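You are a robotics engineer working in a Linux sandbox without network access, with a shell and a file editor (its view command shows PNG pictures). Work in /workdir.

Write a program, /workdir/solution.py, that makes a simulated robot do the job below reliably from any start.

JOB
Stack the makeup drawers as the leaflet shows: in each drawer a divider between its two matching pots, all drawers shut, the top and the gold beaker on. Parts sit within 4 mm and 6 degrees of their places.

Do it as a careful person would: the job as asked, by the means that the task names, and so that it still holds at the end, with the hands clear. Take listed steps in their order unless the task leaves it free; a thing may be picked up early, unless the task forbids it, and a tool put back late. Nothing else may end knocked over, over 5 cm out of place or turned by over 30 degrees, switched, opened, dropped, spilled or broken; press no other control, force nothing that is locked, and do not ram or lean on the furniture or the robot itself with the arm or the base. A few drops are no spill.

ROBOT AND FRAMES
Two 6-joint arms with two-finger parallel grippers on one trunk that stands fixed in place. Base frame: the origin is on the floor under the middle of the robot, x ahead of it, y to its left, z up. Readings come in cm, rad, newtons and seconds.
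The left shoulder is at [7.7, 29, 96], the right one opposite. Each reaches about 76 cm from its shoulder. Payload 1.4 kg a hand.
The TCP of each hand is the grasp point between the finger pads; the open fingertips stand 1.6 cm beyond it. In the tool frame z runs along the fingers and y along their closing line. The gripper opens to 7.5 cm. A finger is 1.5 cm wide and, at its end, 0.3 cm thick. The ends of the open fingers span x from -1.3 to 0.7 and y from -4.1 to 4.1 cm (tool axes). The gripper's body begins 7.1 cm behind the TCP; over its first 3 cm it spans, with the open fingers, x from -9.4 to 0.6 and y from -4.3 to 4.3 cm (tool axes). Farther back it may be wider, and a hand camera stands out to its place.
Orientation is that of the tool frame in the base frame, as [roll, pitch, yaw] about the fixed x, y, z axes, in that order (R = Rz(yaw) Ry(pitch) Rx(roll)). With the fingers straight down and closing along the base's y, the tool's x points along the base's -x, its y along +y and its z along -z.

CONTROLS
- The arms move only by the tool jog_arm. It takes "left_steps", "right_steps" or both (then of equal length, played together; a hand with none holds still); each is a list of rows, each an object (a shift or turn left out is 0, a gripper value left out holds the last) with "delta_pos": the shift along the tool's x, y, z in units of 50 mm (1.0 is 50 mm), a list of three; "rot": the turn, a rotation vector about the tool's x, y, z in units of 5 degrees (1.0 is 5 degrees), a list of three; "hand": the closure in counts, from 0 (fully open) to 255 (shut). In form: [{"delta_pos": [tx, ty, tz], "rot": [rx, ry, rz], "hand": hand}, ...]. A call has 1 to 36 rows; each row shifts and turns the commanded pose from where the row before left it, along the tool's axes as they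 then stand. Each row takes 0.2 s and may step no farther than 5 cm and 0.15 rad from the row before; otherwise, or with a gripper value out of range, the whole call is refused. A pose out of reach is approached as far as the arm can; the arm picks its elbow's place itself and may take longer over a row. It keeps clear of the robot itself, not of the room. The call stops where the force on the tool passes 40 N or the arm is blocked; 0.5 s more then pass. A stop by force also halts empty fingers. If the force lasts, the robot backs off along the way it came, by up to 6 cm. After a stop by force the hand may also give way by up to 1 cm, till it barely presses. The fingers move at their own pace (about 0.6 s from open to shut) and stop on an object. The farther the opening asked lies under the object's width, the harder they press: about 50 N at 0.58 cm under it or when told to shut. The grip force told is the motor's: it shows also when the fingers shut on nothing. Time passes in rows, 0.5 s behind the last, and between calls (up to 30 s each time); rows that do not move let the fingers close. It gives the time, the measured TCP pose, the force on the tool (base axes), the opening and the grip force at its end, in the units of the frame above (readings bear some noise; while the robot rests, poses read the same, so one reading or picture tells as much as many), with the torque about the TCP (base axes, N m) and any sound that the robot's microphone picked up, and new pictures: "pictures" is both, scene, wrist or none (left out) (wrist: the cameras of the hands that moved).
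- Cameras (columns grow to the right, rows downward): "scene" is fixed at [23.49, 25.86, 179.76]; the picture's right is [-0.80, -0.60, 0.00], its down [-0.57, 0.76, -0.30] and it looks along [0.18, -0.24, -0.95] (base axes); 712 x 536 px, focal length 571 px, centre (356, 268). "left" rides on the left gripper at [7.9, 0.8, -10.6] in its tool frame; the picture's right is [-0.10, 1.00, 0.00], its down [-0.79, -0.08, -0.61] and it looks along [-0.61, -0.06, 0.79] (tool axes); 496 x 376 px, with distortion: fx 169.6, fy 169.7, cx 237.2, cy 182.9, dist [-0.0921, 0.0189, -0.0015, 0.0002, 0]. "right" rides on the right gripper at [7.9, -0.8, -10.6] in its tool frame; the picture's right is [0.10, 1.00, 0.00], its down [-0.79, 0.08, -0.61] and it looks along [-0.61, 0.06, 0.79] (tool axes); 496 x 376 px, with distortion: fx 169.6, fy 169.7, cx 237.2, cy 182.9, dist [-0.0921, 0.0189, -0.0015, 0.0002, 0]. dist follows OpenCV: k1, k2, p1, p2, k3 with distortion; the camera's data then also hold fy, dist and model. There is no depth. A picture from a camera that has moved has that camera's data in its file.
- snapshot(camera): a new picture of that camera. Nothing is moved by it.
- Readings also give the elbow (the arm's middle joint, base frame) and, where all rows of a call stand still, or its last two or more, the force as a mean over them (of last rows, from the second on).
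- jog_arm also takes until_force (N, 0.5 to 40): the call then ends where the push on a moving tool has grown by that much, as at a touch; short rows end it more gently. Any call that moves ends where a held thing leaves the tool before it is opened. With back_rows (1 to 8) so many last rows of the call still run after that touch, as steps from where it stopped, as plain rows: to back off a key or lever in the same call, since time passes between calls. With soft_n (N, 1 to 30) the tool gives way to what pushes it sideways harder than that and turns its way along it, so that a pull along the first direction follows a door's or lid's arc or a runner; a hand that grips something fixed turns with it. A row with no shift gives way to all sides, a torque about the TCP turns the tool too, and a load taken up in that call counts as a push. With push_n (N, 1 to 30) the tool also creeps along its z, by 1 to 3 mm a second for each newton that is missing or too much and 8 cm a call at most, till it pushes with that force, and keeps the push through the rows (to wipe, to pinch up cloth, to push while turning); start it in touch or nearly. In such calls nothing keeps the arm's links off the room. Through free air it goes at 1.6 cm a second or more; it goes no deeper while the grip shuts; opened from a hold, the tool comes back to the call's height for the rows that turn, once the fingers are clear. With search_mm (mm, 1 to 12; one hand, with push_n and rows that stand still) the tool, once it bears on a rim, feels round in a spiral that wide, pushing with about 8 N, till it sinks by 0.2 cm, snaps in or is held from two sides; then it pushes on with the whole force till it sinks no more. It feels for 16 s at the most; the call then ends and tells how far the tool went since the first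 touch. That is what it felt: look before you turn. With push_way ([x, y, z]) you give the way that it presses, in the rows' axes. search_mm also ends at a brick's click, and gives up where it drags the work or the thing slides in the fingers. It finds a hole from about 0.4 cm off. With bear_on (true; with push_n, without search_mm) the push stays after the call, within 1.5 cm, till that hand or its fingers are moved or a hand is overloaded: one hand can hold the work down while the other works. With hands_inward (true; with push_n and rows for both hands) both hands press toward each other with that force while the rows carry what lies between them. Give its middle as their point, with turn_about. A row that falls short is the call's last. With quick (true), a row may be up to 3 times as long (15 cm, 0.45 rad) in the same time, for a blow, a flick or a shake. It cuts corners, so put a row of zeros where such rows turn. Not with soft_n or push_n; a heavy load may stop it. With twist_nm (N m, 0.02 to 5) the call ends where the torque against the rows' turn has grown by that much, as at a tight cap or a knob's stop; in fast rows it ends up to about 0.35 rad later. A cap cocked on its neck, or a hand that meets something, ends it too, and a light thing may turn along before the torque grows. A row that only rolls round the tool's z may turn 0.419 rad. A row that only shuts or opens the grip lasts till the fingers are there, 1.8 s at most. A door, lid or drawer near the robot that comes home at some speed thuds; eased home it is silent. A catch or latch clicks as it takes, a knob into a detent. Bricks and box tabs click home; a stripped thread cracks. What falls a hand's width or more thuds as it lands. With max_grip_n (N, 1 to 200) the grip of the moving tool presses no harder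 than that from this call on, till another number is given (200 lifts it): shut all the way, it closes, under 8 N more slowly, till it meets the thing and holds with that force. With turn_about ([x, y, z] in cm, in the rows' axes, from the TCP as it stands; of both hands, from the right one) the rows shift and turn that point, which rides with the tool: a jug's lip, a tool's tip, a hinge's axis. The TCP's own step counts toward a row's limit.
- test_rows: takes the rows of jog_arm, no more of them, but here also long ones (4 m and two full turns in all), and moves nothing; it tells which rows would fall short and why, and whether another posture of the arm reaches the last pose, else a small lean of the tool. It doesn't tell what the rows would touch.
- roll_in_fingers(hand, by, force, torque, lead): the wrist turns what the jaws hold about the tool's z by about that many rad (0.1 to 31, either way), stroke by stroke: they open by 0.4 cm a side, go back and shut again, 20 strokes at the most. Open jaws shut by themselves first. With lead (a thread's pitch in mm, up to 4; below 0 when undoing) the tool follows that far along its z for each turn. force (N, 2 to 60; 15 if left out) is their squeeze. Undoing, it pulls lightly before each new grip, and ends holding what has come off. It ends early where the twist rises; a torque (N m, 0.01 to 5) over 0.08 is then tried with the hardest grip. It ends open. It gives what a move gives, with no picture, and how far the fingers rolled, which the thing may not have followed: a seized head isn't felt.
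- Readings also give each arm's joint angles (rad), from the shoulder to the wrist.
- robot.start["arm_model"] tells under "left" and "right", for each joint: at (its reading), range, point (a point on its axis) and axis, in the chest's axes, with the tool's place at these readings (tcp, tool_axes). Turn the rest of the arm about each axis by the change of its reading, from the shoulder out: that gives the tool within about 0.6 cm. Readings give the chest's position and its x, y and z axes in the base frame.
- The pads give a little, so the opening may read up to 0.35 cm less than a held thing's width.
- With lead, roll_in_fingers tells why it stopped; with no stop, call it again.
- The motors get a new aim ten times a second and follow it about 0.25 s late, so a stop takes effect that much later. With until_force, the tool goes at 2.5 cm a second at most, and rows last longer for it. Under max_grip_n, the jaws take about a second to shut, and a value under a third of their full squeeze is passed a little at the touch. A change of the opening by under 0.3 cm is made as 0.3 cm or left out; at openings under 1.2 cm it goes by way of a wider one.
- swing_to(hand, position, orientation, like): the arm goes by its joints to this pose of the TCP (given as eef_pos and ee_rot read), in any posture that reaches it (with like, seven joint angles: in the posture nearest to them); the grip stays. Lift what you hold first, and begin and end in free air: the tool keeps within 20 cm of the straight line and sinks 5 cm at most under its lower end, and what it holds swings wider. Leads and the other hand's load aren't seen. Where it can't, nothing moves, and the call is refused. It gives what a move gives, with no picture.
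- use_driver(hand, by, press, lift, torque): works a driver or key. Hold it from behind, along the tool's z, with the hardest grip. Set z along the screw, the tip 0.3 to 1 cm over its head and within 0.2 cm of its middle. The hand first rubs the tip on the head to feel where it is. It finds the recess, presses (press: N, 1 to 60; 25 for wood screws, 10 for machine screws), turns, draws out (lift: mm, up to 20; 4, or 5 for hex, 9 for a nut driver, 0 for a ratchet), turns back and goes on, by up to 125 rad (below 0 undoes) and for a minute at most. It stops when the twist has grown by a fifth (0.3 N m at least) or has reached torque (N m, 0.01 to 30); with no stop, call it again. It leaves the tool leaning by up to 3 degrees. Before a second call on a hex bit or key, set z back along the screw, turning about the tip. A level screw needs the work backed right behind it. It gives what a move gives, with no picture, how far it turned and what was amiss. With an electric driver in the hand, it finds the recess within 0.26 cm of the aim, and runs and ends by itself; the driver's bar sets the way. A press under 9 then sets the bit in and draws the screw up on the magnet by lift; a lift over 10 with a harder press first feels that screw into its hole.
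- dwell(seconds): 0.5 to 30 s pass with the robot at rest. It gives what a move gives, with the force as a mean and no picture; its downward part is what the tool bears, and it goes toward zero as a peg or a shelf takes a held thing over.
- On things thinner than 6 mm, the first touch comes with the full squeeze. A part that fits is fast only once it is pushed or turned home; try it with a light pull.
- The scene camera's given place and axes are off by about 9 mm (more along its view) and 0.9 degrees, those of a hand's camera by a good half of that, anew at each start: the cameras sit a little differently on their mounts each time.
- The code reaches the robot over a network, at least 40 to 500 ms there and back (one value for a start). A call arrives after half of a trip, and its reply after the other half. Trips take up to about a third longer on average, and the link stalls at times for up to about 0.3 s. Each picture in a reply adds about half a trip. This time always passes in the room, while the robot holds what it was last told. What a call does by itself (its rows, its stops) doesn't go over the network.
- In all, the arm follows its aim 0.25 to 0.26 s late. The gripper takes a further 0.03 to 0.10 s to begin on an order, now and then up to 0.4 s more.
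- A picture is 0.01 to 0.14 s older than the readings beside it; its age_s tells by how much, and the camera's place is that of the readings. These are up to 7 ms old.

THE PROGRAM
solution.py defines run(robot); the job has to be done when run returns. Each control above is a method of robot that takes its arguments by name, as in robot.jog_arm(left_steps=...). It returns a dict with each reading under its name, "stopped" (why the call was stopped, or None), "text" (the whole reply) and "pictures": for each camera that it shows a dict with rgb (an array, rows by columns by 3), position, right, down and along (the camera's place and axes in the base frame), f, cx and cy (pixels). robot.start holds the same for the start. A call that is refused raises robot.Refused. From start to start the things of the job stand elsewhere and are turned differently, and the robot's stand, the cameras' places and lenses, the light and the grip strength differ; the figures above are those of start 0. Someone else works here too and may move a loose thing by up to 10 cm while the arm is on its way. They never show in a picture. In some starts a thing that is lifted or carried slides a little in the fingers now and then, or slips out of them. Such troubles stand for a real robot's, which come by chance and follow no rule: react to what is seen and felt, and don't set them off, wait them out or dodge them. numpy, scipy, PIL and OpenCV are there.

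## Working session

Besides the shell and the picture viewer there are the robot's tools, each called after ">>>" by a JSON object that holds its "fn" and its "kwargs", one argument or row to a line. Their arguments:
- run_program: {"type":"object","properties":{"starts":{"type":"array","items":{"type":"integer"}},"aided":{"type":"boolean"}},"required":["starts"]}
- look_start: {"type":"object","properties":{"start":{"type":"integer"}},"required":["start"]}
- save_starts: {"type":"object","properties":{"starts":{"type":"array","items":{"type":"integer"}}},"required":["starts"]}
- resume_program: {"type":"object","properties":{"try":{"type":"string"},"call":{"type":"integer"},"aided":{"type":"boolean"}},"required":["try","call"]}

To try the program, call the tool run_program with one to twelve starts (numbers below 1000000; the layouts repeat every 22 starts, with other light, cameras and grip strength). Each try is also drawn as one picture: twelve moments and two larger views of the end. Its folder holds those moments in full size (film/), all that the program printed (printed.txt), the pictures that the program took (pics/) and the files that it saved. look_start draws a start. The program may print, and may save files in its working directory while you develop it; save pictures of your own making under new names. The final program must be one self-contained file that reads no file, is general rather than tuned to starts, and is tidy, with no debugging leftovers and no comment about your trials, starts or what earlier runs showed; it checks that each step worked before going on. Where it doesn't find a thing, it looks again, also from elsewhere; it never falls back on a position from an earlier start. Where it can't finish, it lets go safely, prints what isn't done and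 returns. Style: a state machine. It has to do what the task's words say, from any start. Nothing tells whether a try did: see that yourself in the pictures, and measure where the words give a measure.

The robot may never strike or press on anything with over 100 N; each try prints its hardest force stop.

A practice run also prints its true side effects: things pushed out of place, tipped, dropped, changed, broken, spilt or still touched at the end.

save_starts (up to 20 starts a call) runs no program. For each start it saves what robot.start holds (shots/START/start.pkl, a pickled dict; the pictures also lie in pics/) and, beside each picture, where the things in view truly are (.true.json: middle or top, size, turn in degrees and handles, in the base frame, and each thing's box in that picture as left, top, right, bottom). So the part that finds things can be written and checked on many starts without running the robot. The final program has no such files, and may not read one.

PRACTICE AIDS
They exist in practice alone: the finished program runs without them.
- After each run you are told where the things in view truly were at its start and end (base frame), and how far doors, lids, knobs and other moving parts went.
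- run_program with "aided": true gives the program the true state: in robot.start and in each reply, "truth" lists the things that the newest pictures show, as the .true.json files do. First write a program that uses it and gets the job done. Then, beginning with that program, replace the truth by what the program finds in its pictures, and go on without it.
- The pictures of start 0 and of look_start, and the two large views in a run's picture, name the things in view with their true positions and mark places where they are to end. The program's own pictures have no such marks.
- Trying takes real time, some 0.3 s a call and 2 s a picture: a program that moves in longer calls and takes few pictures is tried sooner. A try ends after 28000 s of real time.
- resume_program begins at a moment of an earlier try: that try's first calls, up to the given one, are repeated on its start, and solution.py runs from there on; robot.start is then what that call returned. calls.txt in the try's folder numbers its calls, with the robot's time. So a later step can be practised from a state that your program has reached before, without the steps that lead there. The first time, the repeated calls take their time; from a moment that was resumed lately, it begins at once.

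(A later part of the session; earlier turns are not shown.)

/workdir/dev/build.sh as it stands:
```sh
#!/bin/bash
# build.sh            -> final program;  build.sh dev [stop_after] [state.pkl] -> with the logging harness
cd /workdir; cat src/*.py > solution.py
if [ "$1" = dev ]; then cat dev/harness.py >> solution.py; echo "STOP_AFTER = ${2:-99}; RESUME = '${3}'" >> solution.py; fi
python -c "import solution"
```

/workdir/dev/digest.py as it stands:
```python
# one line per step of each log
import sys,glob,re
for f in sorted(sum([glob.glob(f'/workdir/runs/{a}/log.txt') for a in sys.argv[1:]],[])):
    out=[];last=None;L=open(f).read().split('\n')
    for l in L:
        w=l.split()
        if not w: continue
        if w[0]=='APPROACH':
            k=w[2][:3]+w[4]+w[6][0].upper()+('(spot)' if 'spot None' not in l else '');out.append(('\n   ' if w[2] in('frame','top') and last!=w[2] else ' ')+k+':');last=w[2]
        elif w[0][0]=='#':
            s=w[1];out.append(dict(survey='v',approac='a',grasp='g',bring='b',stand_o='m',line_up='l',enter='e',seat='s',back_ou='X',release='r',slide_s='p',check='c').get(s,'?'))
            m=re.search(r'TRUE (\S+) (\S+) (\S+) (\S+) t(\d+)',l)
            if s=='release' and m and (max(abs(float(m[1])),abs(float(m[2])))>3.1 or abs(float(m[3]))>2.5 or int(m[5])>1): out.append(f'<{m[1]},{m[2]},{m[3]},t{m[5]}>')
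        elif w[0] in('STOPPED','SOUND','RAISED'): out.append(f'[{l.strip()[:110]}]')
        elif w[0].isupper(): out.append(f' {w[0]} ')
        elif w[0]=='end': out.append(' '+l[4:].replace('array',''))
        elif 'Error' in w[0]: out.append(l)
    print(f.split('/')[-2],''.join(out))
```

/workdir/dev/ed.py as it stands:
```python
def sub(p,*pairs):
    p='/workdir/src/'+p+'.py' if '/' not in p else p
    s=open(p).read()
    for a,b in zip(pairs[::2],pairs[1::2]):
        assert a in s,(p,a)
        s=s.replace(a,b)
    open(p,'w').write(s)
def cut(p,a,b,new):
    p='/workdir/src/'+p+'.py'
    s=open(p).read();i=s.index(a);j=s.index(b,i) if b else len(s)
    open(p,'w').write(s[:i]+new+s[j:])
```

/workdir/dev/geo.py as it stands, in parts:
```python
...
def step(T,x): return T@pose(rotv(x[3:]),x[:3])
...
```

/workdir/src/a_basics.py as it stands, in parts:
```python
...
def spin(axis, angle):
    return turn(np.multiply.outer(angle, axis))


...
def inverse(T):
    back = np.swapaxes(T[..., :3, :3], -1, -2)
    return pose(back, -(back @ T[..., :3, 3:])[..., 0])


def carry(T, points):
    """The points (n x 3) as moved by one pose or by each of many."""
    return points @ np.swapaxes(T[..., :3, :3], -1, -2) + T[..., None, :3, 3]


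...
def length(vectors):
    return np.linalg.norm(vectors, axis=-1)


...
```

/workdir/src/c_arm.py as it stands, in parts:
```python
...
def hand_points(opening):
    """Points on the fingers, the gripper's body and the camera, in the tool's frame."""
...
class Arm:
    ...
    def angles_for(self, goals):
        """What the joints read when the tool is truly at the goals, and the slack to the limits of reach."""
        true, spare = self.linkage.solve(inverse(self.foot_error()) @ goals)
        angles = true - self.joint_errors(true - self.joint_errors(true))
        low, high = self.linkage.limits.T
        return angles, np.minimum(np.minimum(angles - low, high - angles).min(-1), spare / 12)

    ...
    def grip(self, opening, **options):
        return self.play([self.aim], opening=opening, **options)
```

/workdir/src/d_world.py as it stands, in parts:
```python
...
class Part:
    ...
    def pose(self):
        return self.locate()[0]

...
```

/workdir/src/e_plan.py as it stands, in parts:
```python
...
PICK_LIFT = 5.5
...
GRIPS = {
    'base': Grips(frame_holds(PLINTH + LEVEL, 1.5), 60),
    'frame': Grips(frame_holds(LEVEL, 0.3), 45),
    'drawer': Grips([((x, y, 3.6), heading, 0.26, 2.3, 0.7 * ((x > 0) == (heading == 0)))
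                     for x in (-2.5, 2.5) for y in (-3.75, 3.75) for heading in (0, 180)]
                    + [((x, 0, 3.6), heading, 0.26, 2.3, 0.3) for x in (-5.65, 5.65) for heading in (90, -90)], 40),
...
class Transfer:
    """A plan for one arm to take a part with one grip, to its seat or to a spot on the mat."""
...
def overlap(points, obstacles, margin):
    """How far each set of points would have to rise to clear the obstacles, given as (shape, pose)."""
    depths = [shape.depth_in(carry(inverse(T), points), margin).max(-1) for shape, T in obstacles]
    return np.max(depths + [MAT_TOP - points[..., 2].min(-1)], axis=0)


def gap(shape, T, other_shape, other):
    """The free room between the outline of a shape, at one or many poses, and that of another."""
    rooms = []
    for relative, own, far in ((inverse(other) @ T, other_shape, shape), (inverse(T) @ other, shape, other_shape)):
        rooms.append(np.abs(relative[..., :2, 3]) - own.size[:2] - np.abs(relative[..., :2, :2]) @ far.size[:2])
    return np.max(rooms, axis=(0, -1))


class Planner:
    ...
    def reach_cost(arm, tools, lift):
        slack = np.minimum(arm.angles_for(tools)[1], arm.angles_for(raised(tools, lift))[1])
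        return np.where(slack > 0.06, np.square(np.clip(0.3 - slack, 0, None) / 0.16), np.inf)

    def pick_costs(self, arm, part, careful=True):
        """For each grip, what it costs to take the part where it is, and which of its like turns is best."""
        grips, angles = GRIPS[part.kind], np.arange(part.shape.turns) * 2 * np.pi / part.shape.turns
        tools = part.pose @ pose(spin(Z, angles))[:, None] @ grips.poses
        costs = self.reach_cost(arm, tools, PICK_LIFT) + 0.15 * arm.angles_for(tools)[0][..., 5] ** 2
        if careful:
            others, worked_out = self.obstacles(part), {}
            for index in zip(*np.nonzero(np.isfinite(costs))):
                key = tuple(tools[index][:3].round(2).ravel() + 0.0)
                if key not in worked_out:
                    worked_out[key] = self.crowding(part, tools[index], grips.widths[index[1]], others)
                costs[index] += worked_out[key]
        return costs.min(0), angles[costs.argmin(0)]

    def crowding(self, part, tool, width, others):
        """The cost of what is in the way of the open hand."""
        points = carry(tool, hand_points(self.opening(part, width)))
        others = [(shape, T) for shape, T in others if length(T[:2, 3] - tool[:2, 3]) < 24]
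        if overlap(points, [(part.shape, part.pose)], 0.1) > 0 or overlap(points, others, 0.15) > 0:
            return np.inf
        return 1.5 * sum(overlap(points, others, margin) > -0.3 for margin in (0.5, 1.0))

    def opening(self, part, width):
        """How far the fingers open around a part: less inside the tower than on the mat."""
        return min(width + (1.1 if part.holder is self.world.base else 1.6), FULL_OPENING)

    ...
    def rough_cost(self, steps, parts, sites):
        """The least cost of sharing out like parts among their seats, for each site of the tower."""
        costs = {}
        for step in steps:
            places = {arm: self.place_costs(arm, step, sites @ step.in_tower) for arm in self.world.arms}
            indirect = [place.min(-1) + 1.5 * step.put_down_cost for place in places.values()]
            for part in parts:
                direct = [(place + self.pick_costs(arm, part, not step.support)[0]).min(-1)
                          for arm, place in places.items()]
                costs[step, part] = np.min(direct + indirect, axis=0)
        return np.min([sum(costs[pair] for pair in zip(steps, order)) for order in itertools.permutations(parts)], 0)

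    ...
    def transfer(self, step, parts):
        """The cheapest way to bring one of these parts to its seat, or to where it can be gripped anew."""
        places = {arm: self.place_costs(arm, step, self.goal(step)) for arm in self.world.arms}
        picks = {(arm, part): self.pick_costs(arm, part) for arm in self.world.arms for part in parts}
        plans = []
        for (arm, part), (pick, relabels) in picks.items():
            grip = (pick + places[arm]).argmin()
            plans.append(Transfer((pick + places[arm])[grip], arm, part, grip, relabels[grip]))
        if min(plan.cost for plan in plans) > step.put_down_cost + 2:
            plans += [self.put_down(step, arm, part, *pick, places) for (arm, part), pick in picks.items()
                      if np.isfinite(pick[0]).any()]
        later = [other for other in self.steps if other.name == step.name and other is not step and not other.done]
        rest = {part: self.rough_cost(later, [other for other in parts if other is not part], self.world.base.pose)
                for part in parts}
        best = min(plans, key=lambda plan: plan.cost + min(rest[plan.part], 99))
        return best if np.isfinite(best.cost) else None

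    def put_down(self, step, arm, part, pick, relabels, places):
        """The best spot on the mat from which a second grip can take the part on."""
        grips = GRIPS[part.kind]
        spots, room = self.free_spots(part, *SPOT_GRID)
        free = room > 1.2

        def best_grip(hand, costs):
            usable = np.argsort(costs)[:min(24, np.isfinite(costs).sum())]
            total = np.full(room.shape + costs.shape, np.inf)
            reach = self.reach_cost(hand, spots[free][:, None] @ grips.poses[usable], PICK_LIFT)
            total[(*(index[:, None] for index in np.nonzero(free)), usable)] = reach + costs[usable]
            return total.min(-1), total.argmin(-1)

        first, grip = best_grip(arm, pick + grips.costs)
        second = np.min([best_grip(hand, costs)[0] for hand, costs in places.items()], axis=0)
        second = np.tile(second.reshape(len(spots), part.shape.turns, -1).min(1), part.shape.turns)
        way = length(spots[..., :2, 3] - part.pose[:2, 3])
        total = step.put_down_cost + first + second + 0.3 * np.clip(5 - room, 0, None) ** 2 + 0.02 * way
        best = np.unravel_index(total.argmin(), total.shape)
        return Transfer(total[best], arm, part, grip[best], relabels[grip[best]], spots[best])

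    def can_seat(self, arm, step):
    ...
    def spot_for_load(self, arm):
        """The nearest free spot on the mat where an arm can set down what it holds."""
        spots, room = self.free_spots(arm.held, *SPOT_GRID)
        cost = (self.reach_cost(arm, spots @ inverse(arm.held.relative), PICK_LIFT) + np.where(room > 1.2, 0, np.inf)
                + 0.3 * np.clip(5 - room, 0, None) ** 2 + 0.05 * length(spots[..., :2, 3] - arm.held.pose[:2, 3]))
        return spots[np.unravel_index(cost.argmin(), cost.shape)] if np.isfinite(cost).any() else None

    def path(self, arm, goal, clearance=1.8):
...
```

```bash
cd /workdir && cat > tmp/e.py <<'EOF'
exec(open('/workdir/dev/ed.py').read())
cut('e_plan',"    def pick_costs(self","    def opening(",'''    def pick_costs(self, arm, part, T, careful=True):
        """For each grip, what it costs to take the part from the pose T, and which of its like turns is best."""
        grips, angles = GRIPS[part.kind], np.arange(part.shape.turns) * 2 * np.pi / part.shape.turns
        tools = T @ pose(spin(Z, angles))[:, None] @ grips.poses
        costs = self.reach_cost(arm, tools, PICK_LIFT) + 0.15 * arm.angles_for(tools)[0][..., 5] ** 2
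        if careful:
            others, worked_out = self.obstacles(part), {}
            for index in zip(*np.nonzero(np.isfinite(costs))):
                key = tuple(tools[index][:3].round(2).ravel() + 0.0)
                if key not in worked_out:
                    points = carry(tools[index], hand_points(self.opening(part, grips.widths[index[1]])))
                    worked_out[key] = np.inf if overlap(points, [(part.shape, T)], 0.1) > 0 else crowding(points, others)
                costs[index] += worked_out[key]
        return costs.min(0), angles[costs.argmin(0)]

''')
sub('e_plan',"def gap(shape",'''def crowding(points, obstacles):
    """The cost of what is in the way of a hand with these points."""
    obstacles = [(shape, T) for shape, T in obstacles if length(T[:2, 3] - points[0, :2]) < 26]
    if overlap(points, obstacles, 0.15) > 0:
        return np.inf
    return 1.5 * sum(overlap(points, obstacles, margin) > -0.3 for margin in (0.5, 1.0))


def gap(shape''',"self.pick_costs(arm, part, not step.support)","self.pick_costs(arm, part, part.pose, not step.support)","self.pick_costs(arm, part) for","self.pick_costs(arm, part, part.pose) for",
"""        best = np.unravel_index(total.argmin(), total.shape)
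        return Transfer(total[best], arm, part, grip[best], relabels[grip[best]], spots[best])
""","""        best = Transfer(np.inf, arm, part, 0, 0)
        for index in cheapest(total, 40):
            if total[index] > best.cost - 1:
                break
            spot, chosen = spots[index], grip[index]
            points = carry(spot @ grips.poses[chosen], hand_points(grips.widths[chosen] + 1.1))
            cost = total[index] + crowding(points, self.obstacles(part))
            if cost < best.cost:
                cost += min((self.pick_costs(hand, part, spot)[0] + costs).min() for hand, costs in places.items())
                cost -= second[index]
            if cost < best.cost:
                best = Transfer(cost, arm, part, chosen, relabels[chosen], spot)
        return best
""",
"""        cost = (self.reach_cost(arm, spots @ inverse(arm.held.relative), PICK_LIFT) + np.where(room > 1.2, 0, np.inf)
""","""        tools, points = spots @ inverse(arm.held.relative), hand_points(arm.opening + 1.1)
        cost = (self.reach_cost(arm, tools, PICK_LIFT) + np.where(room > 1.2, 0, np.inf)
""",
"""        return spots[np.unravel_index(cost.argmin(), cost.shape)] if np.isfinite(cost).any() else None
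""","""        options = cheapest(cost, 300)
        for index in options:
            cost[index] += crowding(carry(tools[index], points), self.obstacles(arm.held))
        best = min(options, key=cost.__getitem__, default=None)
        return spots[best] if best and np.isfinite(cost[best]) else None
""","def crowding(",'''def cheapest(costs, count):
    """The indices of the least of the finite costs, in rising order."""
    order = np.argsort(costs, axis=None)[:min(count, np.isfinite(costs).sum())]
    return list(zip(*np.unravel_index(order, costs.shape)))


def crowding(''',"cheapest(total, 40)","cheapest(total, 200)")
EOF
python tmp/e.py && dev/build.sh dev && cd dev && python t6.py 3 2 5 10 12 16 | sed -E 's/ (po|di|dr|fr|to|be)[LR][0-9]+:[01]\b//g' | cut -c1-200
```

```text
3 4s 4s [51. 18.] -165 15 baL28:0 diR28:26>[56. -6.][48.  5.] toL37:2 beL46:2
2 4s 3s [42.  0.] -105 16 baR28:7>[57. -2.][48. -2.] baL19:0
5 4s 3s [42. -2.] -90 17 baL37:8>[61. -0.][53. -2.] baR19:0
10 4s 3s [ 43.5 -10. ] -165 22 baR10:2 drL19:7>[52.  7.][40.  5.] frL46:9>[65.  8.][46.  8.] drL37:2 diR10:2
12 4s 3s [45. -6.] -90 21 baR37:3 frL46:11>[68. 11.][48. 12.] frL46:2 drL37:2
16 4s 4s [40.5 -2. ] 0 16 baR28:0 frL28:7>[60. 15.][56. 15.] drL28:3
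```

>>> {"fn": "run_program", "kwargs": {
  "starts": [111,112,113,114,115,116,117,118,119,120,121,129],
  "aided": true
}}

```text
start 111: the program ran to its end; ended at 176 s after 39 calls; force stops 0; side effects: none; picture: runs/013_start111/film.png
truly, at the start (base frame, cm): drawer tower base middle [59.4, -3.7, 78.1], turned -76.0 degrees; makeup drawer middle [50.0, 33.2, 76.6], turned -89.0 degrees; drawer divider middle [55.5, -19.2, 76.7], turned -89.0 degrees; face balm pot middle [39.5, -18.6, 76.1], turned -89.0 degrees; face balm pot middle [46.7, -25.4, 76.1], turned -89.0 degrees; stacking frame middle [63.7, 16.0, 77.5], turned -89.0 degrees; makeup drawer middle [52.8, 16.2, 76.6], turned -81.0 degrees; drawer divider middle [55.6, -23.2, 76.7], turned -89.0 degrees; eye shadow pot middle [39.8, -32.6, 76.1], turned -89.0 degrees; eye shadow pot middle [46.5, -18.4, 76.1], turned -89.0 degrees; stacking frame middle [32.8, 11.3, 77.4], turned 121.0 degrees; makeup drawer middle [38.2, 32.9, 76.6], turned -89.0 degrees; drawer divider middle [55.7, -27.2, 76.7], turned -89.0 degrees; lip balm pot middle [39.7, -25.6, 76.1], turned -89.0 degrees; lip balm pot middle [46.8, -32.4, 76.1], turned -89.0 degrees; tower top middle [63.3, 33.5, 76.7], turned -89.0 degrees
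truly, at the end (base frame, cm): drawer tower base middle [44.6, -4.2, 78.1], turned -75.0 degrees; makeup drawer middle [42.8, -3.8, 80.7], turned -76.0 degrees; drawer divider middle [55.5, -19.2, 76.7], turned -89.0 degrees; face balm pot middle [39.5, -18.6, 76.1], turned -89.0 degrees; face balm pot middle [46.7, -25.4, 76.1], turned -89.0 degrees; stacking frame middle [63.7, 16.0, 77.5], turned -89.0 degrees; makeup drawer middle [52.8, 16.2, 76.6], turned -81.0 degrees; drawer divider middle [55.6, -23.2, 76.7], turned -89.0 degrees; eye shadow pot middle [39.8, -32.6, 76.1], turned -89.0 degrees; eye shadow pot middle [46.5, -18.4, 76.1], turned -89.0 degrees; stacking frame middle [32.8, 11.3, 77.4], turned 121.0 degrees; makeup drawer middle [38.2, 32.9, 76.6], turned -89.0 degrees; drawer divider middle [55.7, -27.2, 76.7], turned -89.0 degrees; lip balm pot middle [39.7, -25.6, 76.1], turned -89.0 degrees; lip balm pot middle [46.8, -32.4, 76.1], turned -89.0 degrees; tower top middle [63.3, 33.5, 76.7], turned -89.0 degrees
Not done: yellow drawer at 2 cm

start 112: the program ran to its end; ended at 884 s after 236 calls; force stops 0; side effects: none; picture: runs/013_start112/film.png
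truly, at the start (base frame, cm): drawer tower base middle [56.8, -2.4, 78.1], turned 56.0 degrees; makeup drawer middle [50.7, 35.5, 76.6], turned -90.0 degrees; drawer divider middle [55.0, -17.0, 76.7], turned -90.0 degrees; face balm pot middle [39.0, -16.0, 76.1], turned -90.0 degrees; face balm pot middle [46.0, -23.0, 76.1], turned -90.0 degrees; stacking frame middle [64.0, 18.0, 77.5], turned -90.0 degrees; makeup drawer middle [51.5, 18.0, 76.6], turned -90.0 degrees; drawer divider middle [55.0, -21.0, 76.7], turned -90.0 degrees; eye shadow pot middle [39.0, -30.0, 76.1], turned -90.0 degrees; eye shadow pot middle [46.0, -16.0, 76.1], turned -90.0 degrees; stacking frame middle [30.3, 13.6, 77.2], turned -115.0 degrees; makeup drawer middle [38.9, 35.5, 76.6], turned -90.0 degrees; drawer divider middle [55.0, -25.0, 76.7], turned -90.0 degrees; lip balm pot middle [39.0, -23.0, 76.1], turned -90.0 degrees; lip balm pot middle [46.0, -30.0, 76.1], turned -90.0 degrees; tower top middle [64.0, 35.5, 76.7], turned -90.0 degrees
truly, at the end (base frame, cm): drawer tower base middle [43.6, -2.8, 78.1], turned 180.0 degrees; makeup drawer middle [43.6, -1.8, 78.3], turned 180.0 degrees; stacking frame middle [43.7, -2.8, 83.3], turned 180.0 degrees; makeup drawer middle [43.7, -1.8, 82.9], turned 180.0 degrees; stacking frame middle [43.6, -2.9, 87.9], turned 180.0 degrees; makeup drawer middle [43.7, -1.7, 87.5], turned 180.0 degrees; lip balm pot middle [46.5, -2.5, 87.4], turned -104.0 degrees; lip balm pot middle [41.0, -2.4, 87.4], turned -76.0 degrees; tower top middle [43.7, -2.9, 91.7], turned 179.0 degrees; brush beaker middle [47.1, -2.9, 93.9], turned -59.0 degrees; divider holder middle [55.0, -21.0, 75.4], turned -90.0 degrees

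start 113: the program ran to its end; ended at 917 s after 296 calls; force stops 0; side effects: none; picture: runs/013_start113/film.png
truly, at the start (base frame, cm): drawer tower base middle [60.6, 17.8, 78.1], turned 160.0 degrees; makeup drawer middle [50.6, 54.3, 76.6], turned -89.0 degrees; drawer divider middle [55.4, 1.8, 76.7], turned -89.0 degrees; face balm pot middle [39.4, 2.7, 76.1], turned -89.0 degrees; face balm pot middle [46.5, -4.3, 76.1], turned -89.0 degrees; stacking frame middle [39.3, 33.9, 77.5], turned -102.0 degrees; makeup drawer middle [51.6, 36.8, 76.6], turned -89.0 degrees; drawer divider middle [55.4, -2.2, 76.7], turned -89.0 degrees; eye shadow pot middle [39.5, -11.3, 76.1], turned -89.0 degrees; eye shadow pot middle [45.7, 3.7, 76.1], turned -42.0 degrees; stacking frame middle [32.0, 16.9, 77.3], turned -61.0 degrees; makeup drawer middle [38.8, 54.2, 76.6], turned -89.0 degrees; drawer divider middle [55.5, -6.2, 76.7], turned -89.0 degrees; lip balm pot middle [39.5, -4.3, 76.1], turned -89.0 degrees; lip balm pot middle [46.5, -11.3, 76.1], turned -89.0 degrees; tower top middle [63.8, 50.5, 76.7], turned -91.0 degrees
truly, at the end (base frame, cm): drawer tower base middle [52.4, 17.7, 78.1], turned -165.0 degrees; makeup drawer middle [52.1, 18.8, 78.3], turned -165.0 degrees; stacking frame middle [52.4, 17.7, 83.3], turned -165.0 degrees; makeup drawer middle [52.2, 18.8, 82.9], turned -165.0 degrees; stacking frame middle [52.4, 17.6, 87.9], turned -165.0 degrees; makeup drawer middle [52.0, 18.9, 87.5], turned -165.0 degrees; lip balm pot middle [49.3, 17.2, 87.4], turned -61.0 degrees; lip balm pot middle [54.9, 18.8, 87.4], turned -29.0 degrees; tower top middle [52.3, 17.7, 91.7], turned -165.0 degrees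; brush beaker middle [55.6, 18.6, 93.9], turned -88.0 degrees; green felt board middle [51.8, 17.8, 74.4], turned -89.0 degrees

start 114: the program ran to its end; ended at 781 s after 238 calls; force stops 0; side effects: none; picture: runs/013_start114/film.png
truly, at the start (base frame, cm): drawer tower base middle [51.8, 1.7, 78.1], turned 165.0 degrees; makeup drawer middle [47.7, 30.9, 76.6], turned -79.0 degrees; drawer divider middle [51.3, -17.8, 76.7], turned -90.0 degrees; face balm pot middle [35.3, -16.7, 76.1], turned -90.0 degrees; face balm pot middle [42.3, -23.8, 76.1], turned -90.0 degrees; stacking frame middle [60.5, 17.1, 77.5], turned -90.0 degrees; makeup drawer middle [48.0, 17.2, 76.6], turned -90.0 degrees; drawer divider middle [51.3, -21.8, 76.7], turned -90.0 degrees; eye shadow pot middle [35.2, -30.7, 76.1], turned -90.0 degrees; eye shadow pot middle [42.3, -16.8, 76.1], turned -90.0 degrees; stacking frame middle [33.4, 16.4, 77.5], turned 81.0 degrees; makeup drawer middle [35.5, 34.8, 76.6], turned -90.0 degrees; drawer divider middle [51.3, -25.8, 76.7], turned -90.0 degrees; lip balm pot middle [35.3, -23.7, 76.1], turned -90.0 degrees; lip balm pot middle [42.2, -30.8, 76.1], turned -90.0 degrees; tower top middle [60.6, 34.6, 76.7], turned -90.0 degrees
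truly, at the end (base frame, cm): drawer tower base middle [40.0, -2.6, 78.1], turned -75.0 degrees; makeup drawer middle [39.0, -2.9, 78.3], turned -76.0 degrees; drawer divider middle [39.7, -2.8, 78.4], turned -75.0 degrees; face balm pot middle [40.5, -5.6, 78.2], turned -15.0 degrees; face balm pot middle [39.1, -0.1, 78.2], turned 0.0 degrees; stacking frame middle [40.0, -2.7, 87.9], turned -75.0 degrees; makeup drawer middle [38.9, -2.9, 82.9], turned -75.0 degrees; drawer divider middle [39.7, -2.7, 83.0], turned -75.0 degrees; eye shadow pot middle [40.4, -5.6, 82.8], turned 1.0 degrees; stacking frame middle [40.0, -2.7, 83.3], turned -75.0 degrees; makeup drawer middle [39.0, -3.1, 87.5], turned -75.0 degrees; lip balm pot middle [40.5, -5.7, 87.4], turned 1.0 degrees; lip balm pot middle [38.9, 0.0, 87.4], turned 16.0 degrees; tower top middle [40.1, -2.7, 91.7], turned -75.0 degrees; brush beaker middle [39.3, 0.4, 93.9], turned 111.0 degrees; divider holder middle [51.3, -22.1, 75.4], turned -91.0 degrees

start 115: the program ran to its end; ended at 355 s after 80 calls; force stops 0; side effects: none; picture: runs/013_start115/film.png
truly, at the start (base frame, cm): drawer tower base middle [61.1, -0.5, 78.1], turned 133.0 degrees; makeup drawer middle [50.7, 35.5, 76.6], turned -90.0 degrees; drawer divider middle [55.0, -17.0, 76.7], turned -90.0 degrees; face balm pot middle [39.0, -16.0, 76.1], turned -90.0 degrees; face balm pot middle [46.0, -23.0, 76.1], turned -90.0 degrees; stacking frame middle [64.0, 18.0, 77.5], turned -90.0 degrees; makeup drawer middle [51.5, 18.0, 76.6], turned -90.0 degrees; drawer divider middle [55.0, -21.0, 76.7], turned -90.0 degrees; eye shadow pot middle [39.0, -30.0, 76.1], turned -90.0 degrees; eye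 shadow pot middle [46.0, -16.0, 76.1], turned -90.0 degrees; stacking frame middle [32.1, 14.6, 77.3], turned -122.0 degrees; makeup drawer middle [38.9, 35.5, 76.6], turned -90.0 degrees; drawer divider middle [55.0, -25.0, 76.7], turned -90.0 degrees; lip balm pot middle [39.0, -23.0, 76.1], turned -90.0 degrees; lip balm pot middle [46.0, -30.0, 76.1], turned -90.0 degrees; tower top middle [64.0, 35.5, 76.7], turned -90.0 degrees
truly, at the end (base frame, cm): drawer tower base middle [45.1, -2.2, 78.1], turned -165.0 degrees; makeup drawer middle [57.4, -37.7, 76.6], turned -90.0 degrees; drawer divider middle [55.0, -17.0, 76.7], turned -90.0 degrees; face balm pot middle [39.0, -16.0, 76.1], turned -90.0 degrees; face balm pot middle [46.0, -23.0, 76.1], turned -90.0 degrees; stacking frame middle [64.0, 18.0, 77.5], turned -90.0 degrees; makeup drawer middle [51.5, 18.0, 76.6], turned -90.0 degrees; drawer divider middle [55.0, -21.0, 76.7], turned -90.0 degrees; eye shadow pot middle [39.0, -30.0, 76.1], turned -90.0 degrees; eye shadow pot middle [46.0, -16.0, 76.1], turned -90.0 degrees; stacking frame middle [32.1, 14.6, 77.3], turned -122.0 degrees; makeup drawer middle [38.9, 35.5, 76.6], turned -90.0 degrees; drawer divider middle [55.0, -25.0, 76.7], turned -90.0 degrees; lip balm pot middle [39.0, -23.0, 76.1], turned -90.0 degrees; lip balm pot middle [46.0, -30.0, 76.1], turned -90.0 degrees; tower top middle [64.0, 35.5, 76.7], turned -90.0 degrees
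Not done: yellow drawer at 2 cm

start 116: the program ran to its end; ended at 1375 s after 336 calls; force stops 7, the hardest at 45 N; side effects: tower frame on the floor; picture: runs/013_start116/film.png
truly, at the start (base frame, cm): drawer tower base middle [61.0, -3.2, 78.1], turned 51.0 degrees; makeup drawer middle [50.5, 34.7, 76.6], turned -89.0 degrees; drawer divider middle [56.2, -17.7, 76.7], turned -89.0 degrees; face balm pot middle [39.7, -15.4, 76.1], turned 85.0 degrees; face balm pot middle [47.3, -23.9, 76.1], turned -89.0 degrees; stacking frame middle [64.2, 17.5, 77.5], turned -89.0 degrees; makeup drawer middle [51.7, 17.2, 76.6], turned -89.0 degrees; drawer divider middle [56.3, -21.7, 76.7], turned -89.0 degrees; eye shadow pot middle [40.5, -31.1, 76.1], turned -89.0 degrees; eye shadow pot middle [47.1, -16.9, 76.1], turned -89.0 degrees; stacking frame middle [33.4, 16.1, 77.4], turned 177.0 degrees; makeup drawer middle [38.7, 34.4, 76.6], turned -89.0 degrees; drawer divider middle [56.4, -25.7, 76.7], turned -89.0 degrees; lip balm pot middle [40.3, -24.1, 76.1], turned -89.0 degrees; lip balm pot middle [47.5, -30.9, 76.1], turned -89.0 degrees; tower top middle [63.8, 35.0, 76.7], turned -89.0 degrees
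truly, at the end (base frame, cm): drawer tower base middle [41.3, -0.8, 78.1], turned -90.0 degrees; makeup drawer middle [40.3, -0.7, 78.3], turned -90.0 degrees; drawer divider middle [41.1, -0.9, 83.0], turned -90.0 degrees; stacking frame middle [41.4, -0.9, 83.3], turned -91.0 degrees; makeup drawer middle [40.3, -0.9, 82.9], turned -91.0 degrees; drawer divider middle [56.3, -21.8, 76.7], turned -89.0 degrees; eye shadow pot middle [41.3, 1.8, 82.8], turned 0.0 degrees; eye shadow pot middle [41.3, -3.8, 82.8], turned -15.0 degrees; makeup drawer middle [38.7, 34.4, 76.6], turned -89.0 degrees; drawer divider middle [41.1, -0.7, 78.4], turned -90.0 degrees; lip balm pot middle [40.4, -24.1, 76.1], turned -89.0 degrees; lip balm pot middle [47.5, -30.9, 76.1], turned -89.0 degrees; tower top middle [63.8, 35.0, 76.7], turned -89.0 degrees; brush beaker middle [44.2, -38.5, 78.3], turned -89.0 degrees; divider holder middle [56.3, -21.8, 75.4], turned -89.0 degrees
Not done: wood frame at 10 cm

start 117: the program ran to its end; ended at 789 s after 241 calls; force stops 0; side effects: none; picture: runs/013_start117/film.png
truly, at the start (base frame, cm): drawer tower base middle [50.8, -4.6, 78.1], turned 142.0 degrees; makeup drawer middle [41.2, 30.3, 76.6], turned -91.0 degrees; drawer divider middle [44.2, -22.3, 76.7], turned -91.0 degrees; face balm pot middle [28.2, -20.9, 76.1], turned -91.0 degrees; face balm pot middle [35.1, -28.1, 76.1], turned -91.0 degrees; stacking frame middle [54.0, 12.5, 77.5], turned -91.0 degrees; makeup drawer middle [41.5, 12.8, 76.6], turned -91.0 degrees; drawer divider middle [44.1, -26.3, 76.7], turned -91.0 degrees; eye shadow pot middle [27.9, -34.9, 76.1], turned -91.0 degrees; eye shadow pot middle [34.4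, -20.1, 76.1], turned 176.0 degrees; stacking frame middle [20.3, 15.0, 77.2], turned -70.0 degrees; makeup drawer middle [29.4, 30.5, 76.6], turned -91.0 degrees; drawer divider middle [44.0, -30.3, 76.7], turned -91.0 degrees; lip balm pot middle [28.1, -27.9, 76.1], turned -91.0 degrees; lip balm pot middle [34.9, -35.1, 76.1], turned -91.0 degrees; tower top middle [54.5, 29.9, 76.7], turned -91.0 degrees
truly, at the end (base frame, cm): drawer tower base middle [30.8, -5.6, 78.1], turned -90.0 degrees; makeup drawer middle [29.5, -5.6, 78.3], turned -90.0 degrees; drawer divider middle [30.2, -5.7, 78.4], turned -90.0 degrees; stacking frame middle [30.8, -5.6, 83.3], turned -90.0 degrees; makeup drawer middle [29.6, -5.6, 82.9], turned -90.0 degrees; drawer divider middle [30.4, -5.6, 83.0], turned -90.0 degrees; stacking frame middle [30.8, -5.6, 87.9], turned -90.0 degrees; makeup drawer middle [29.6, -5.7, 87.5], turned -90.0 degrees; tower top middle [30.8, -5.6, 91.7], turned -90.0 degrees; brush beaker middle [30.8, -2.3, 93.9], turned -61.0 degrees; divider holder middle [44.1, -26.3, 75.4], turned -91.0 degrees; red t-shirt middle [50.2, 51.4, 78.4], its own corners (two of the hem, then the upper outer ends) [[51.0, 42.0, 74.3], [48.4, 52.4, 74.2], [63.1, 43.3, 75.2], [44.3, 44.5, 74.1]], the middle of its top edge [53.4, 62.4, 74.5], 12% lying open; green felt board middle [41.1, -6.2, 74.4], turned -91.0 degrees

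start 118: the program ran to its end; ended at 289 s after 73 calls; force stops 0; side effects: none; picture: runs/013_start118/film.png
truly, at the start (base frame, cm): drawer tower base middle [58.4, -4.7, 78.1], turned 113.0 degrees; makeup drawer middle [50.7, 35.5, 76.6], turned -90.0 degrees; drawer divider middle [55.0, -17.0, 76.7], turned -90.0 degrees; face balm pot middle [39.0, -16.0, 76.1], turned -90.0 degrees; face balm pot middle [44.7, -23.8, 76.1], turned 171.0 degrees; stacking frame middle [64.0, 18.0, 77.5], turned -90.0 degrees; makeup drawer middle [51.5, 18.0, 76.6], turned -90.0 degrees; drawer divider middle [55.0, -21.0, 76.7], turned -90.0 degrees; eye shadow pot middle [39.0, -30.0, 76.1], turned -90.0 degrees; eye shadow pot middle [46.0, -16.0, 76.1], turned -90.0 degrees; stacking frame middle [33.3, 14.6, 77.4], turned 167.0 degrees; makeup drawer middle [37.3, 32.3, 76.6], turned -40.0 degrees; drawer divider middle [55.0, -25.0, 76.7], turned -90.0 degrees; lip balm pot middle [39.0, -23.0, 76.1], turned -90.0 degrees; lip balm pot middle [46.0, -30.0, 76.1], turned -90.0 degrees; tower top middle [64.0, 35.5, 76.7], turned -90.0 degrees
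truly, at the end (base frame, cm): drawer tower base middle [58.4, -4.7, 78.1], turned 113.0 degrees; makeup drawer middle [50.7, 35.5, 76.6], turned -90.0 degrees; drawer divider middle [55.0, -17.0, 76.7], turned -90.0 degrees; face balm pot middle [39.0, -16.0, 76.1], turned -90.0 degrees; face balm pot middle [44.7, -23.8, 76.1], turned 171.0 degrees; stacking frame middle [64.0, 18.0, 77.5], turned -90.0 degrees; makeup drawer middle [51.5, 18.0, 76.6], turned -90.0 degrees; drawer divider middle [55.0, -21.0, 76.7], turned -90.0 degrees; eye shadow pot middle [39.0, -30.0, 76.1], turned -90.0 degrees; eye shadow pot middle [46.0, -16.0, 76.1], turned -90.0 degrees; stacking frame middle [33.3, 14.6, 77.4], turned 167.0 degrees; makeup drawer middle [37.3, 32.3, 76.6], turned -40.0 degrees; drawer divider middle [55.0, -25.0, 76.7], turned -90.0 degrees; lip balm pot middle [39.0, -23.0, 76.1], turned -90.0 degrees; lip balm pot middle [46.0, -30.0, 76.1], turned -90.0 degrees; tower top middle [64.0, 35.5, 76.7], turned -90.0 degrees
Not done: wood base at 0 cm

start 119: the program ran to its end; ended at 488 s after 135 calls; force stops 0; side effects: none; picture: runs/013_start119/film.png
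truly, at the start (base frame, cm): drawer tower base middle [59.1, -3.7, 78.1], turned -125.0 degrees; makeup drawer middle [51.7, 35.8, 76.6], turned -90.0 degrees; drawer divider middle [55.7, -16.7, 76.7], turned -90.0 degrees; face balm pot middle [39.7, -15.6, 76.1], turned -90.0 degrees; face balm pot middle [46.7, -22.7, 76.1], turned -90.0 degrees; stacking frame middle [64.9, 18.2, 77.5], turned -90.0 degrees; makeup drawer middle [52.4, 18.3, 76.6], turned -90.0 degrees; drawer divider middle [55.7, -20.7, 76.7], turned -90.0 degrees; eye shadow pot middle [39.6, -29.6, 76.1], turned -90.0 degrees; eye shadow pot middle [48.5, -16.9, 76.1], turned 1.0 degrees; stacking frame middle [33.8, 14.0, 77.3], turned -91.0 degrees; makeup drawer middle [39.9, 35.9, 76.6], turned -90.0 degrees; drawer divider middle [55.7, -24.7, 76.7], turned -90.0 degrees; lip balm pot middle [41.3, -21.4, 76.1], turned -169.0 degrees; lip balm pot middle [46.6, -29.7, 76.1], turned -90.0 degrees; tower top middle [65.0, 35.7, 76.7], turned -90.0 degrees
truly, at the end (base frame, cm): drawer tower base middle [46.6, -0.6, 78.1], turned -104.0 degrees; makeup drawer middle [45.4, -0.4, 78.3], turned -104.0 degrees; drawer divider middle [55.7, -16.8, 76.7], turned -90.0 degrees; face balm pot middle [45.5, -3.3, 78.2], turned -58.0 degrees; face balm pot middle [46.7, 2.1, 78.2], turned -29.0 degrees; stacking frame middle [64.9, 18.2, 77.5], turned -90.0 degrees; makeup drawer middle [45.5, 18.7, 76.6], turned 0.0 degrees; drawer divider middle [55.7, -20.8, 76.7], turned -90.0 degrees; eye shadow pot middle [39.6, -29.6, 76.1], turned -90.0 degrees; eye shadow pot middle [48.5, -16.9, 76.1], turned 1.0 degrees; stacking frame middle [46.6, -0.7, 83.3], turned -104.0 degrees; makeup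 drawer middle [39.9, 35.9, 76.6], turned -90.0 degrees; drawer divider middle [46.2, -0.6, 78.4], turned -104.0 degrees; lip balm pot middle [41.3, -21.4, 76.1], turned -169.0 degrees; lip balm pot middle [46.6, -29.7, 76.1], turned -90.0 degrees; tower top middle [65.0, 35.7, 76.7], turned -90.0 degrees
Not done: blue drawer at 6 cm

start 120: the program ran to its end; ended at 219 s after 52 calls; force stops 0; side effects: none; picture: runs/013_start120/film.png
truly, at the start (base frame, cm): drawer tower base middle [50.9, -14.5, 78.1], turned 87.0 degrees; makeup drawer middle [50.3, 24.6, 76.6], turned -89.0 degrees; drawer divider middle [55.4, -27.8, 76.7], turned -89.0 degrees; face balm pot middle [39.6, -25.2, 76.1], turned -143.0 degrees; face balm pot middle [46.4, -33.9, 76.1], turned -89.0 degrees; stacking frame middle [65.0, 7.6, 77.5], turned 112.0 degrees; makeup drawer middle [51.4, 7.1, 76.6], turned -89.0 degrees; drawer divider middle [55.4, -31.8, 76.7], turned -89.0 degrees; eye shadow pot middle [39.5, -41.0, 76.1], turned -89.0 degrees; eye shadow pot middle [46.3, -26.9, 76.1], turned -89.0 degrees; stacking frame middle [34.3, 9.8, 77.5], turned -16.0 degrees; makeup drawer middle [38.4, 22.5, 76.6], turned -180.0 degrees; drawer divider middle [55.5, -35.8, 76.7], turned -89.0 degrees; lip balm pot middle [39.4, -34.0, 76.1], turned -89.0 degrees; lip balm pot middle [46.5, -40.9, 76.1], turned -89.0 degrees; tower top middle [63.6, 24.8, 76.7], turned -89.0 degrees
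truly, at the end (base frame, cm): drawer tower base middle [44.5, -11.4, 78.1], turned -165.0 degrees; makeup drawer middle [51.6, 20.6, 76.6], turned 91.0 degrees; drawer divider middle [55.4, -27.8, 76.7], turned -89.0 degrees; face balm pot middle [39.6, -25.2, 76.1], turned -143.0 degrees; face balm pot middle [46.4, -33.9, 76.1], turned -89.0 degrees; stacking frame middle [65.0, 7.6, 77.5], turned 112.0 degrees; makeup drawer middle [51.4, 7.1, 76.6], turned -89.0 degrees; drawer divider middle [55.4, -31.8, 76.7], turned -89.0 degrees; eye shadow pot middle [39.5, -41.0, 76.1], turned -89.0 degrees; eye shadow pot middle [46.3, -26.9, 76.1], turned -89.0 degrees; stacking frame middle [34.3, 9.8, 77.5], turned -16.0 degrees; makeup drawer middle [38.4, 22.5, 76.6], turned -180.0 degrees; drawer divider middle [55.5, -35.8, 76.7], turned -89.0 degrees; lip balm pot middle [39.4, -34.0, 76.1], turned -89.0 degrees; lip balm pot middle [46.5, -40.9, 76.1], turned -89.0 degrees; tower top middle [63.6, 24.8, 76.7], turned -89.0 degrees
Not done: yellow drawer at 2 cm

start 121: the program ran to its end; ended at 1244 s after 381 calls; force stops 0; side effects: none; picture: runs/013_start121/film.png
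truly, at the start (base frame, cm): drawer tower base middle [33.4, 8.1, 78.0], turned 132.0 degrees; makeup drawer middle [51.2, 46.1, 76.6], turned -91.0 degrees; drawer divider middle [54.7, -6.4, 76.7], turned -91.0 degrees; face balm pot middle [38.7, -5.2, 76.1], turned -91.0 degrees; face balm pot middle [46.0, -13.0, 76.1], turned 138.0 degrees; stacking frame middle [64.2, 28.4, 77.5], turned -91.0 degrees; makeup drawer middle [51.4, 24.6, 76.6], turned 174.0 degrees; drawer divider middle [54.6, -10.4, 76.7], turned -91.0 degrees; eye shadow pot middle [38.5, -19.2, 76.1], turned -91.0 degrees; eye shadow pot middle [45.7, -5.3, 76.1], turned -91.0 degrees; stacking frame middle [39.2, 28.8, 77.5], turned -91.0 degrees; makeup drawer middle [39.4, 46.3, 76.6], turned -91.0 degrees; drawer divider middle [54.6, -14.4, 76.7], turned -91.0 degrees; lip balm pot middle [38.6, -12.2, 76.1], turned -91.0 degrees; lip balm pot middle [45.5, -19.3, 76.1], turned -91.0 degrees; tower top middle [64.5, 45.9, 76.7], turned -91.0 degrees
truly, at the end (base frame, cm): drawer tower base middle [42.4, 8.0, 78.1], turned -104.0 degrees; makeup drawer middle [41.3, 8.2, 78.3], turned -104.0 degrees; stacking frame middle [42.5, 8.0, 87.9], turned -104.0 degrees; makeup drawer middle [41.4, 8.4, 82.9], turned -103.0 degrees; stacking frame middle [42.5, 8.1, 83.3], turned -104.0 degrees; makeup drawer middle [41.4, 8.2, 87.5], turned -104.0 degrees; lip balm pot middle [43.2, 10.9, 87.4], turned -136.0 degrees; lip balm pot middle [41.6, 5.1, 87.4], turned -30.0 degrees; tower top middle [42.5, 8.0, 91.7], turned -104.0 degrees; brush beaker middle [43.4, 11.2, 93.9], turned 71.0 degrees

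start 129: the program ran to its end; ended at 897 s after 277 calls; force stops 0; side effects: none; picture: runs/013_start129/film.png
truly, at the start (base frame, cm): drawer tower base middle [52.1, 1.2, 78.1], turned -6.0 degrees; makeup drawer middle [52.0, 33.9, 76.6], turned -91.0 degrees; drawer divider middle [55.7, -18.6, 76.7], turned -91.0 degrees; face balm pot middle [39.7, -17.4, 76.1], turned -91.0 degrees; face balm pot middle [48.2, -24.1, 76.1], turned -149.0 degrees; stacking frame middle [65.1, 16.3, 77.5], turned -91.0 degrees; makeup drawer middle [52.6, 16.4, 76.6], turned -91.0 degrees; drawer divider middle [55.6, -22.6, 76.7], turned -91.0 degrees; eye shadow pot middle [39.5, -31.4, 76.1], turned -91.0 degrees; eye shadow pot middle [46.7, -17.5, 76.1], turned -91.0 degrees; stacking frame middle [38.7, 18.1, 77.5], turned 9.0 degrees; makeup drawer middle [40.2, 34.1, 76.6], turned -91.0 degrees; drawer divider middle [55.6, -26.6, 76.7], turned -91.0 degrees; lip balm pot middle [39.6, -24.4, 76.1], turned -91.0 degrees; lip balm pot middle [47.4, -30.9, 76.1], turned 167.0 degrees; tower top middle [65.3, 33.8, 76.7], turned -91.0 degrees
truly, at the end (base frame, cm): drawer tower base middle [43.6, -1.4, 78.1], turned -106.0 degrees; makeup drawer middle [42.4, -1.1, 78.3], turned -105.0 degrees; drawer divider middle [43.3, -1.3, 78.4], turned -105.0 degrees; stacking frame middle [43.6, -1.4, 83.3], turned -106.0 degrees; makeup drawer middle [42.4, -1.1, 82.9], turned -106.0 degrees; eye shadow pot middle [42.6, -3.8, 82.8], turned -107.0 degrees; stacking frame middle [43.7, -1.4, 87.9], turned -106.0 degrees; makeup drawer middle [42.6, -1.0, 87.5], turned -106.0 degrees; drawer divider middle [43.2, -1.2, 83.0], turned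 -105.0 degrees; lip balm pot middle [42.9, -4.1, 87.4], turned -18.0 degrees; lip balm pot middle [44.4, 1.5, 87.4], turned -119.0 degrees; tower top middle [43.7, -1.3, 91.7], turned -106.0 degrees; brush beaker middle [44.7, 1.9, 93.9], turned -44.0 degrees; divider holder middle [55.6, -22.9, 75.4], turned -91.0 degrees
```

```bash
cd /workdir
python dev/digest.py '013*' | cut -c1-900
```

```text
013_start111 vvvvvvvvvv bas0R:a bas0R:aaggbmmr dra2L:aaggb FIND_TOWER ? SET_ASIDE  LET_GO [STOPPED stopped in row 2 (left hand): the force on the tool changed by as much as was asked; the commanded pos][RAISED stopped in row 2 (left hand): the force]? FINISH  cpu 29 site (([45., -4.]), -75)
013_start112 vvvvvvvvvv bas0R:aaggbmmr dra2L:aaaggbllespr div2R:aaaggbllesr pot2R:aaggblesr pot2R:aaggbllllesr
   fra6L:a FIND_AGAIN ????? fra6L:aaggbller dra6L:aaggbllespr div7R:aaggbllesr pot7R:aaggblesr pot7R:aaggblesr
   fra10R:aaggbler dra11L:aaggbllespr div11R:aaggblesr pot11R:aagggblesr pot11R:aaggblesr
   top15L:aaaaggbller bea16R:aaggbler FINISH  cpu 80 site (([43.5, -2. ]), -180)
013_start113 vvvvvvvvvv bas0L:aaggbmmr dra2L:aaggblespr div2L:aaggblleXleXleXllesr pot2L:aaggblesr pot2L:aaggblllesr
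   fra6L:aaggbler dra6L:aaggbllleXlleXllesppr dra6L:aaggblespr div7L:aaggblesr pot7L:aaagggblesr pot7L:aaggbllllesr FIND_AGAIN ?
   fra10L:aaaggbller dra11L:aaggblesppr div11L:aagggbllesr pot11L:aaggbllesr pot11L:aaggblesssXl SET_ASIDE bmmr pot11L:aa[RAISED too far for a straight move] RECOVER ? pot11L:aaggblll SET_ASIDE bmmr pot11L:aa[RAISED too far for a straight move] RECOVER ? pot11L:aaggblesr
   top15L:aaggbllller bea16L:aaggbller FINISH  cpu 98 site (([52.5, 18. ]), -165)
013_start114 vvvvv bas0R:aaggbmmr dra2L:aaggbleXllesppr div2R:aaaggblesr pot2R:aaggblesr pot2R:aaggblesr
   fra6L:aaggbller dra6L:aaggbleXllleXlespr div7R:aaggblesr pot7R:aaggblllesr pot7R:aaggblesr
   fra10L:aaggblleXler dra11L:aaggblleXleXllespr div11R:aaggblesr pot11R:aaggblesr pot11R:aaggblesr
   top15L:aaggblller bea16R:aaggbller FINISH  cpu 70 site (([39., -2.]), -75)
013_start115 vvvvvvvvvv bas0R(spot):a FIND_AGAIN ?????????? bas0L:aaaggbmmr dra2L:aaggblesppr dra2R:aaggb FIND_TOWER ?b FIND_TOWER ?b FIND_TOWER ?b FIND_TOWER ?b FIND_TOWER ?b FIND_TOWER  GIVE_UP  SET_ASIDE bmmr FINISH  cpu 47 site (([45., -2.]), -165)
013_start116 vvvvvvvvvv bas0R(spot):aaaggg[STOPPED stopped in row 18 (right hand): the held thing left the tool; the commanded pose is now the measured o][RAISED stopped in row 18 (right hand): the held] RECOVER  FIND_DROPPED ? bas0L:aaggbmmr dra2L:aaggbleXleXllleXleXleX SET_ASIDE bm[STOPPED stopped in row 30 (left hand): the force on the tool passed its limit at 40 N (the readings are from a][RAISED stopped in row 30 (left hand): the force] RECOVER ?b[STOPPED stopped in row 9 (left hand): the force on the tool passed its limit at 45 N (the readings are from af][RAISED stopped in row 9 (left hand): the force] RECOVER ?bm[STOPPED stopped in row 30 (left hand): the force on the tool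 passed its limit at 40 N (the readings are from a][RAISED stopped in row 30 (left hand): the force] RECOVER ?bm[STOPPED stopped in row 22 (left hand): the force on the tool passed its limit at 40 N (the reading
   fra6L:aaaagggbler dra6L:aaggbleXllespr div7R:aa div7R:aaggblesr pot7R:aaggblesr pot7R:aaggbllesr
   fra10L(spot):a FIND_AGAIN ?????????? fra10L:a FIND_AGAIN ?????????? fra10R(spot):a FIND_AGAIN ?????????? FIND_AGAIN ?????????? GIVE_UP  FINISH  cpu 120 site (([42., -2.]), -90)
013_start117 vvvvvvvvvv bas0R:aaggbmmr dra2L:aaggbleXlespr div2R:aaggblesr pot2R:aaggblesr pot2R:aaggblesr
   fra6L:aaggbller dra6L:aaggblespr div7R:aaggbllesr pot7R:aaggblesr pot7R:aaggblesr
   fra10L:aagg SET_ASIDE bmmr fra10L:aaggbler dra11L:aaggblleXlllesssppr div11R:aaggbllesr pot11R:aaggblesr pot11R:aaggblesr
   top15L:aaggbler bea16R:aaggbleXleXler FINISH  cpu 74 site (([30., -6.]), -90)
013_start118 vvvvvvvvvv bas0L(spot):aaaag RECOVER ? bas0L(spot):aag RECOVER ? bas0L(spot):aag RECOVER ? bas0L(spot):aag RECOVER ? bas0L(spot):aag RECOVER ? bas0L(spot):aag RECOVER ? bas0L(spot):aag RECOVER ? bas0L(spot):aag RECOVER ? bas0L(spot):aag RECOVER ? bas0L(spot):aag RECOVER ? bas0L(spot):aag RECOVER ? bas0L(spot):aag RECOVER ? bas0L(spot):aag RECOVER ? GIVE_UP  FINISH  cpu 78 site (([42., -2.]), -90)
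013_start119 vvvvvvvvvv bas0R:aaggbmmr dra2L:aaggb FIND_TOWER ?b FIND_TOWER ?b FIND_TOWER ?b FIND_TOWER ?blleXllespr div2R:aaggblllesr pot2R:aaggblesr pot2R:aaggblesr
   fra6L:aag RECOVER ? fra6L:aaggblleXlleXler dra6L:aaggb FIND_TOWER ?b FIND_TOWER ?b FIND_TOWER ?b FIND_TOWER ?b FIND_TOWER ?b FIND_TOWER ?b FIND_TOWER  GIVE_UP  SET_ASIDE bmmr FINISH  cpu 53 site (([46.5,  0. ]), -105)
013_start120 vvvvvvvvvv bas0R:aaggbmmr dra2L:aaggb FIND_TOWER ?b FIND_TOWER ?b FIND_TOWER ?b FIND_TOWER ?b FIND_TOWER ?b FIND_TOWER ?b FIND_TOWER  GIVE_UP  SET_ASIDE bmmr FINISH  cpu 31 site (([ 43.5, -12. ]), -165)
013_start121 vvvvvvvvvv bas0L:aaggbmmr dra2L:aaggbllleXlleXlespr div2R:aagggblesr pot2L:aaggblesr pot2R:aaggblllllesr
   fra6L:aaggbleXller dra6L:aaggblessspr dra6L:aaggblesspr dra6L:aagpr dra6L:aaggblespr dra6L:aagpr dra6L:aagpr dra6L:aaggblllessspr dra6L:aagpr div7R:aaggbleXleXlesr pot7R:aaggg RECOVER ? pot7R:aaggg RECOVER ? pot7R:aaggg RECOVER ? pot7R:aaggblesssXlesssXl SET_ASIDE bmmr pot7L:aa[RAISED too far for a straight move] RECOVER ? pot7L:aaggg RECOVER ? pot7L:aag RECOVER ? pot7R:aaggblesr pot7R:aaggbllllesr
   fra10L:aaggblller dra11L:aaaggblllespr div11R:aaggbllesr pot11L:aaggblesr pot11R:aaggblllesr
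   top15L:aaggbller bea16R:aaaggbler FINISH  cpu 117 site (([42.,  8.]), -105)
013_start129 vvvvvvvvvv bas0L:aaggbmmr dra2L:aaggblesppr dra2R:aagpr div2R:aaggblesr pot2R:aaggbllesr pot2R:aaggblesr
   fra6L:aagggblleXlleXlleXller dra6L:aaggblllespr div7R:aaggblesr pot7R:aaggblesr pot7R:aaggbllesssXl SET_ASIDE bmmr pot7R:aaggblesr
   fra10R:aagggblller dra11L:aaggbllespr div11R:aaggblesr pot11R:aaggblesr pot11R:aaggblllesr<0.2,3.4,0.7,t0>
   top15L:aaggbller bea16R:aaggbllleXlleXleXlleXler FINISH  cpu 85 site (([42., -2.]), -105)
```

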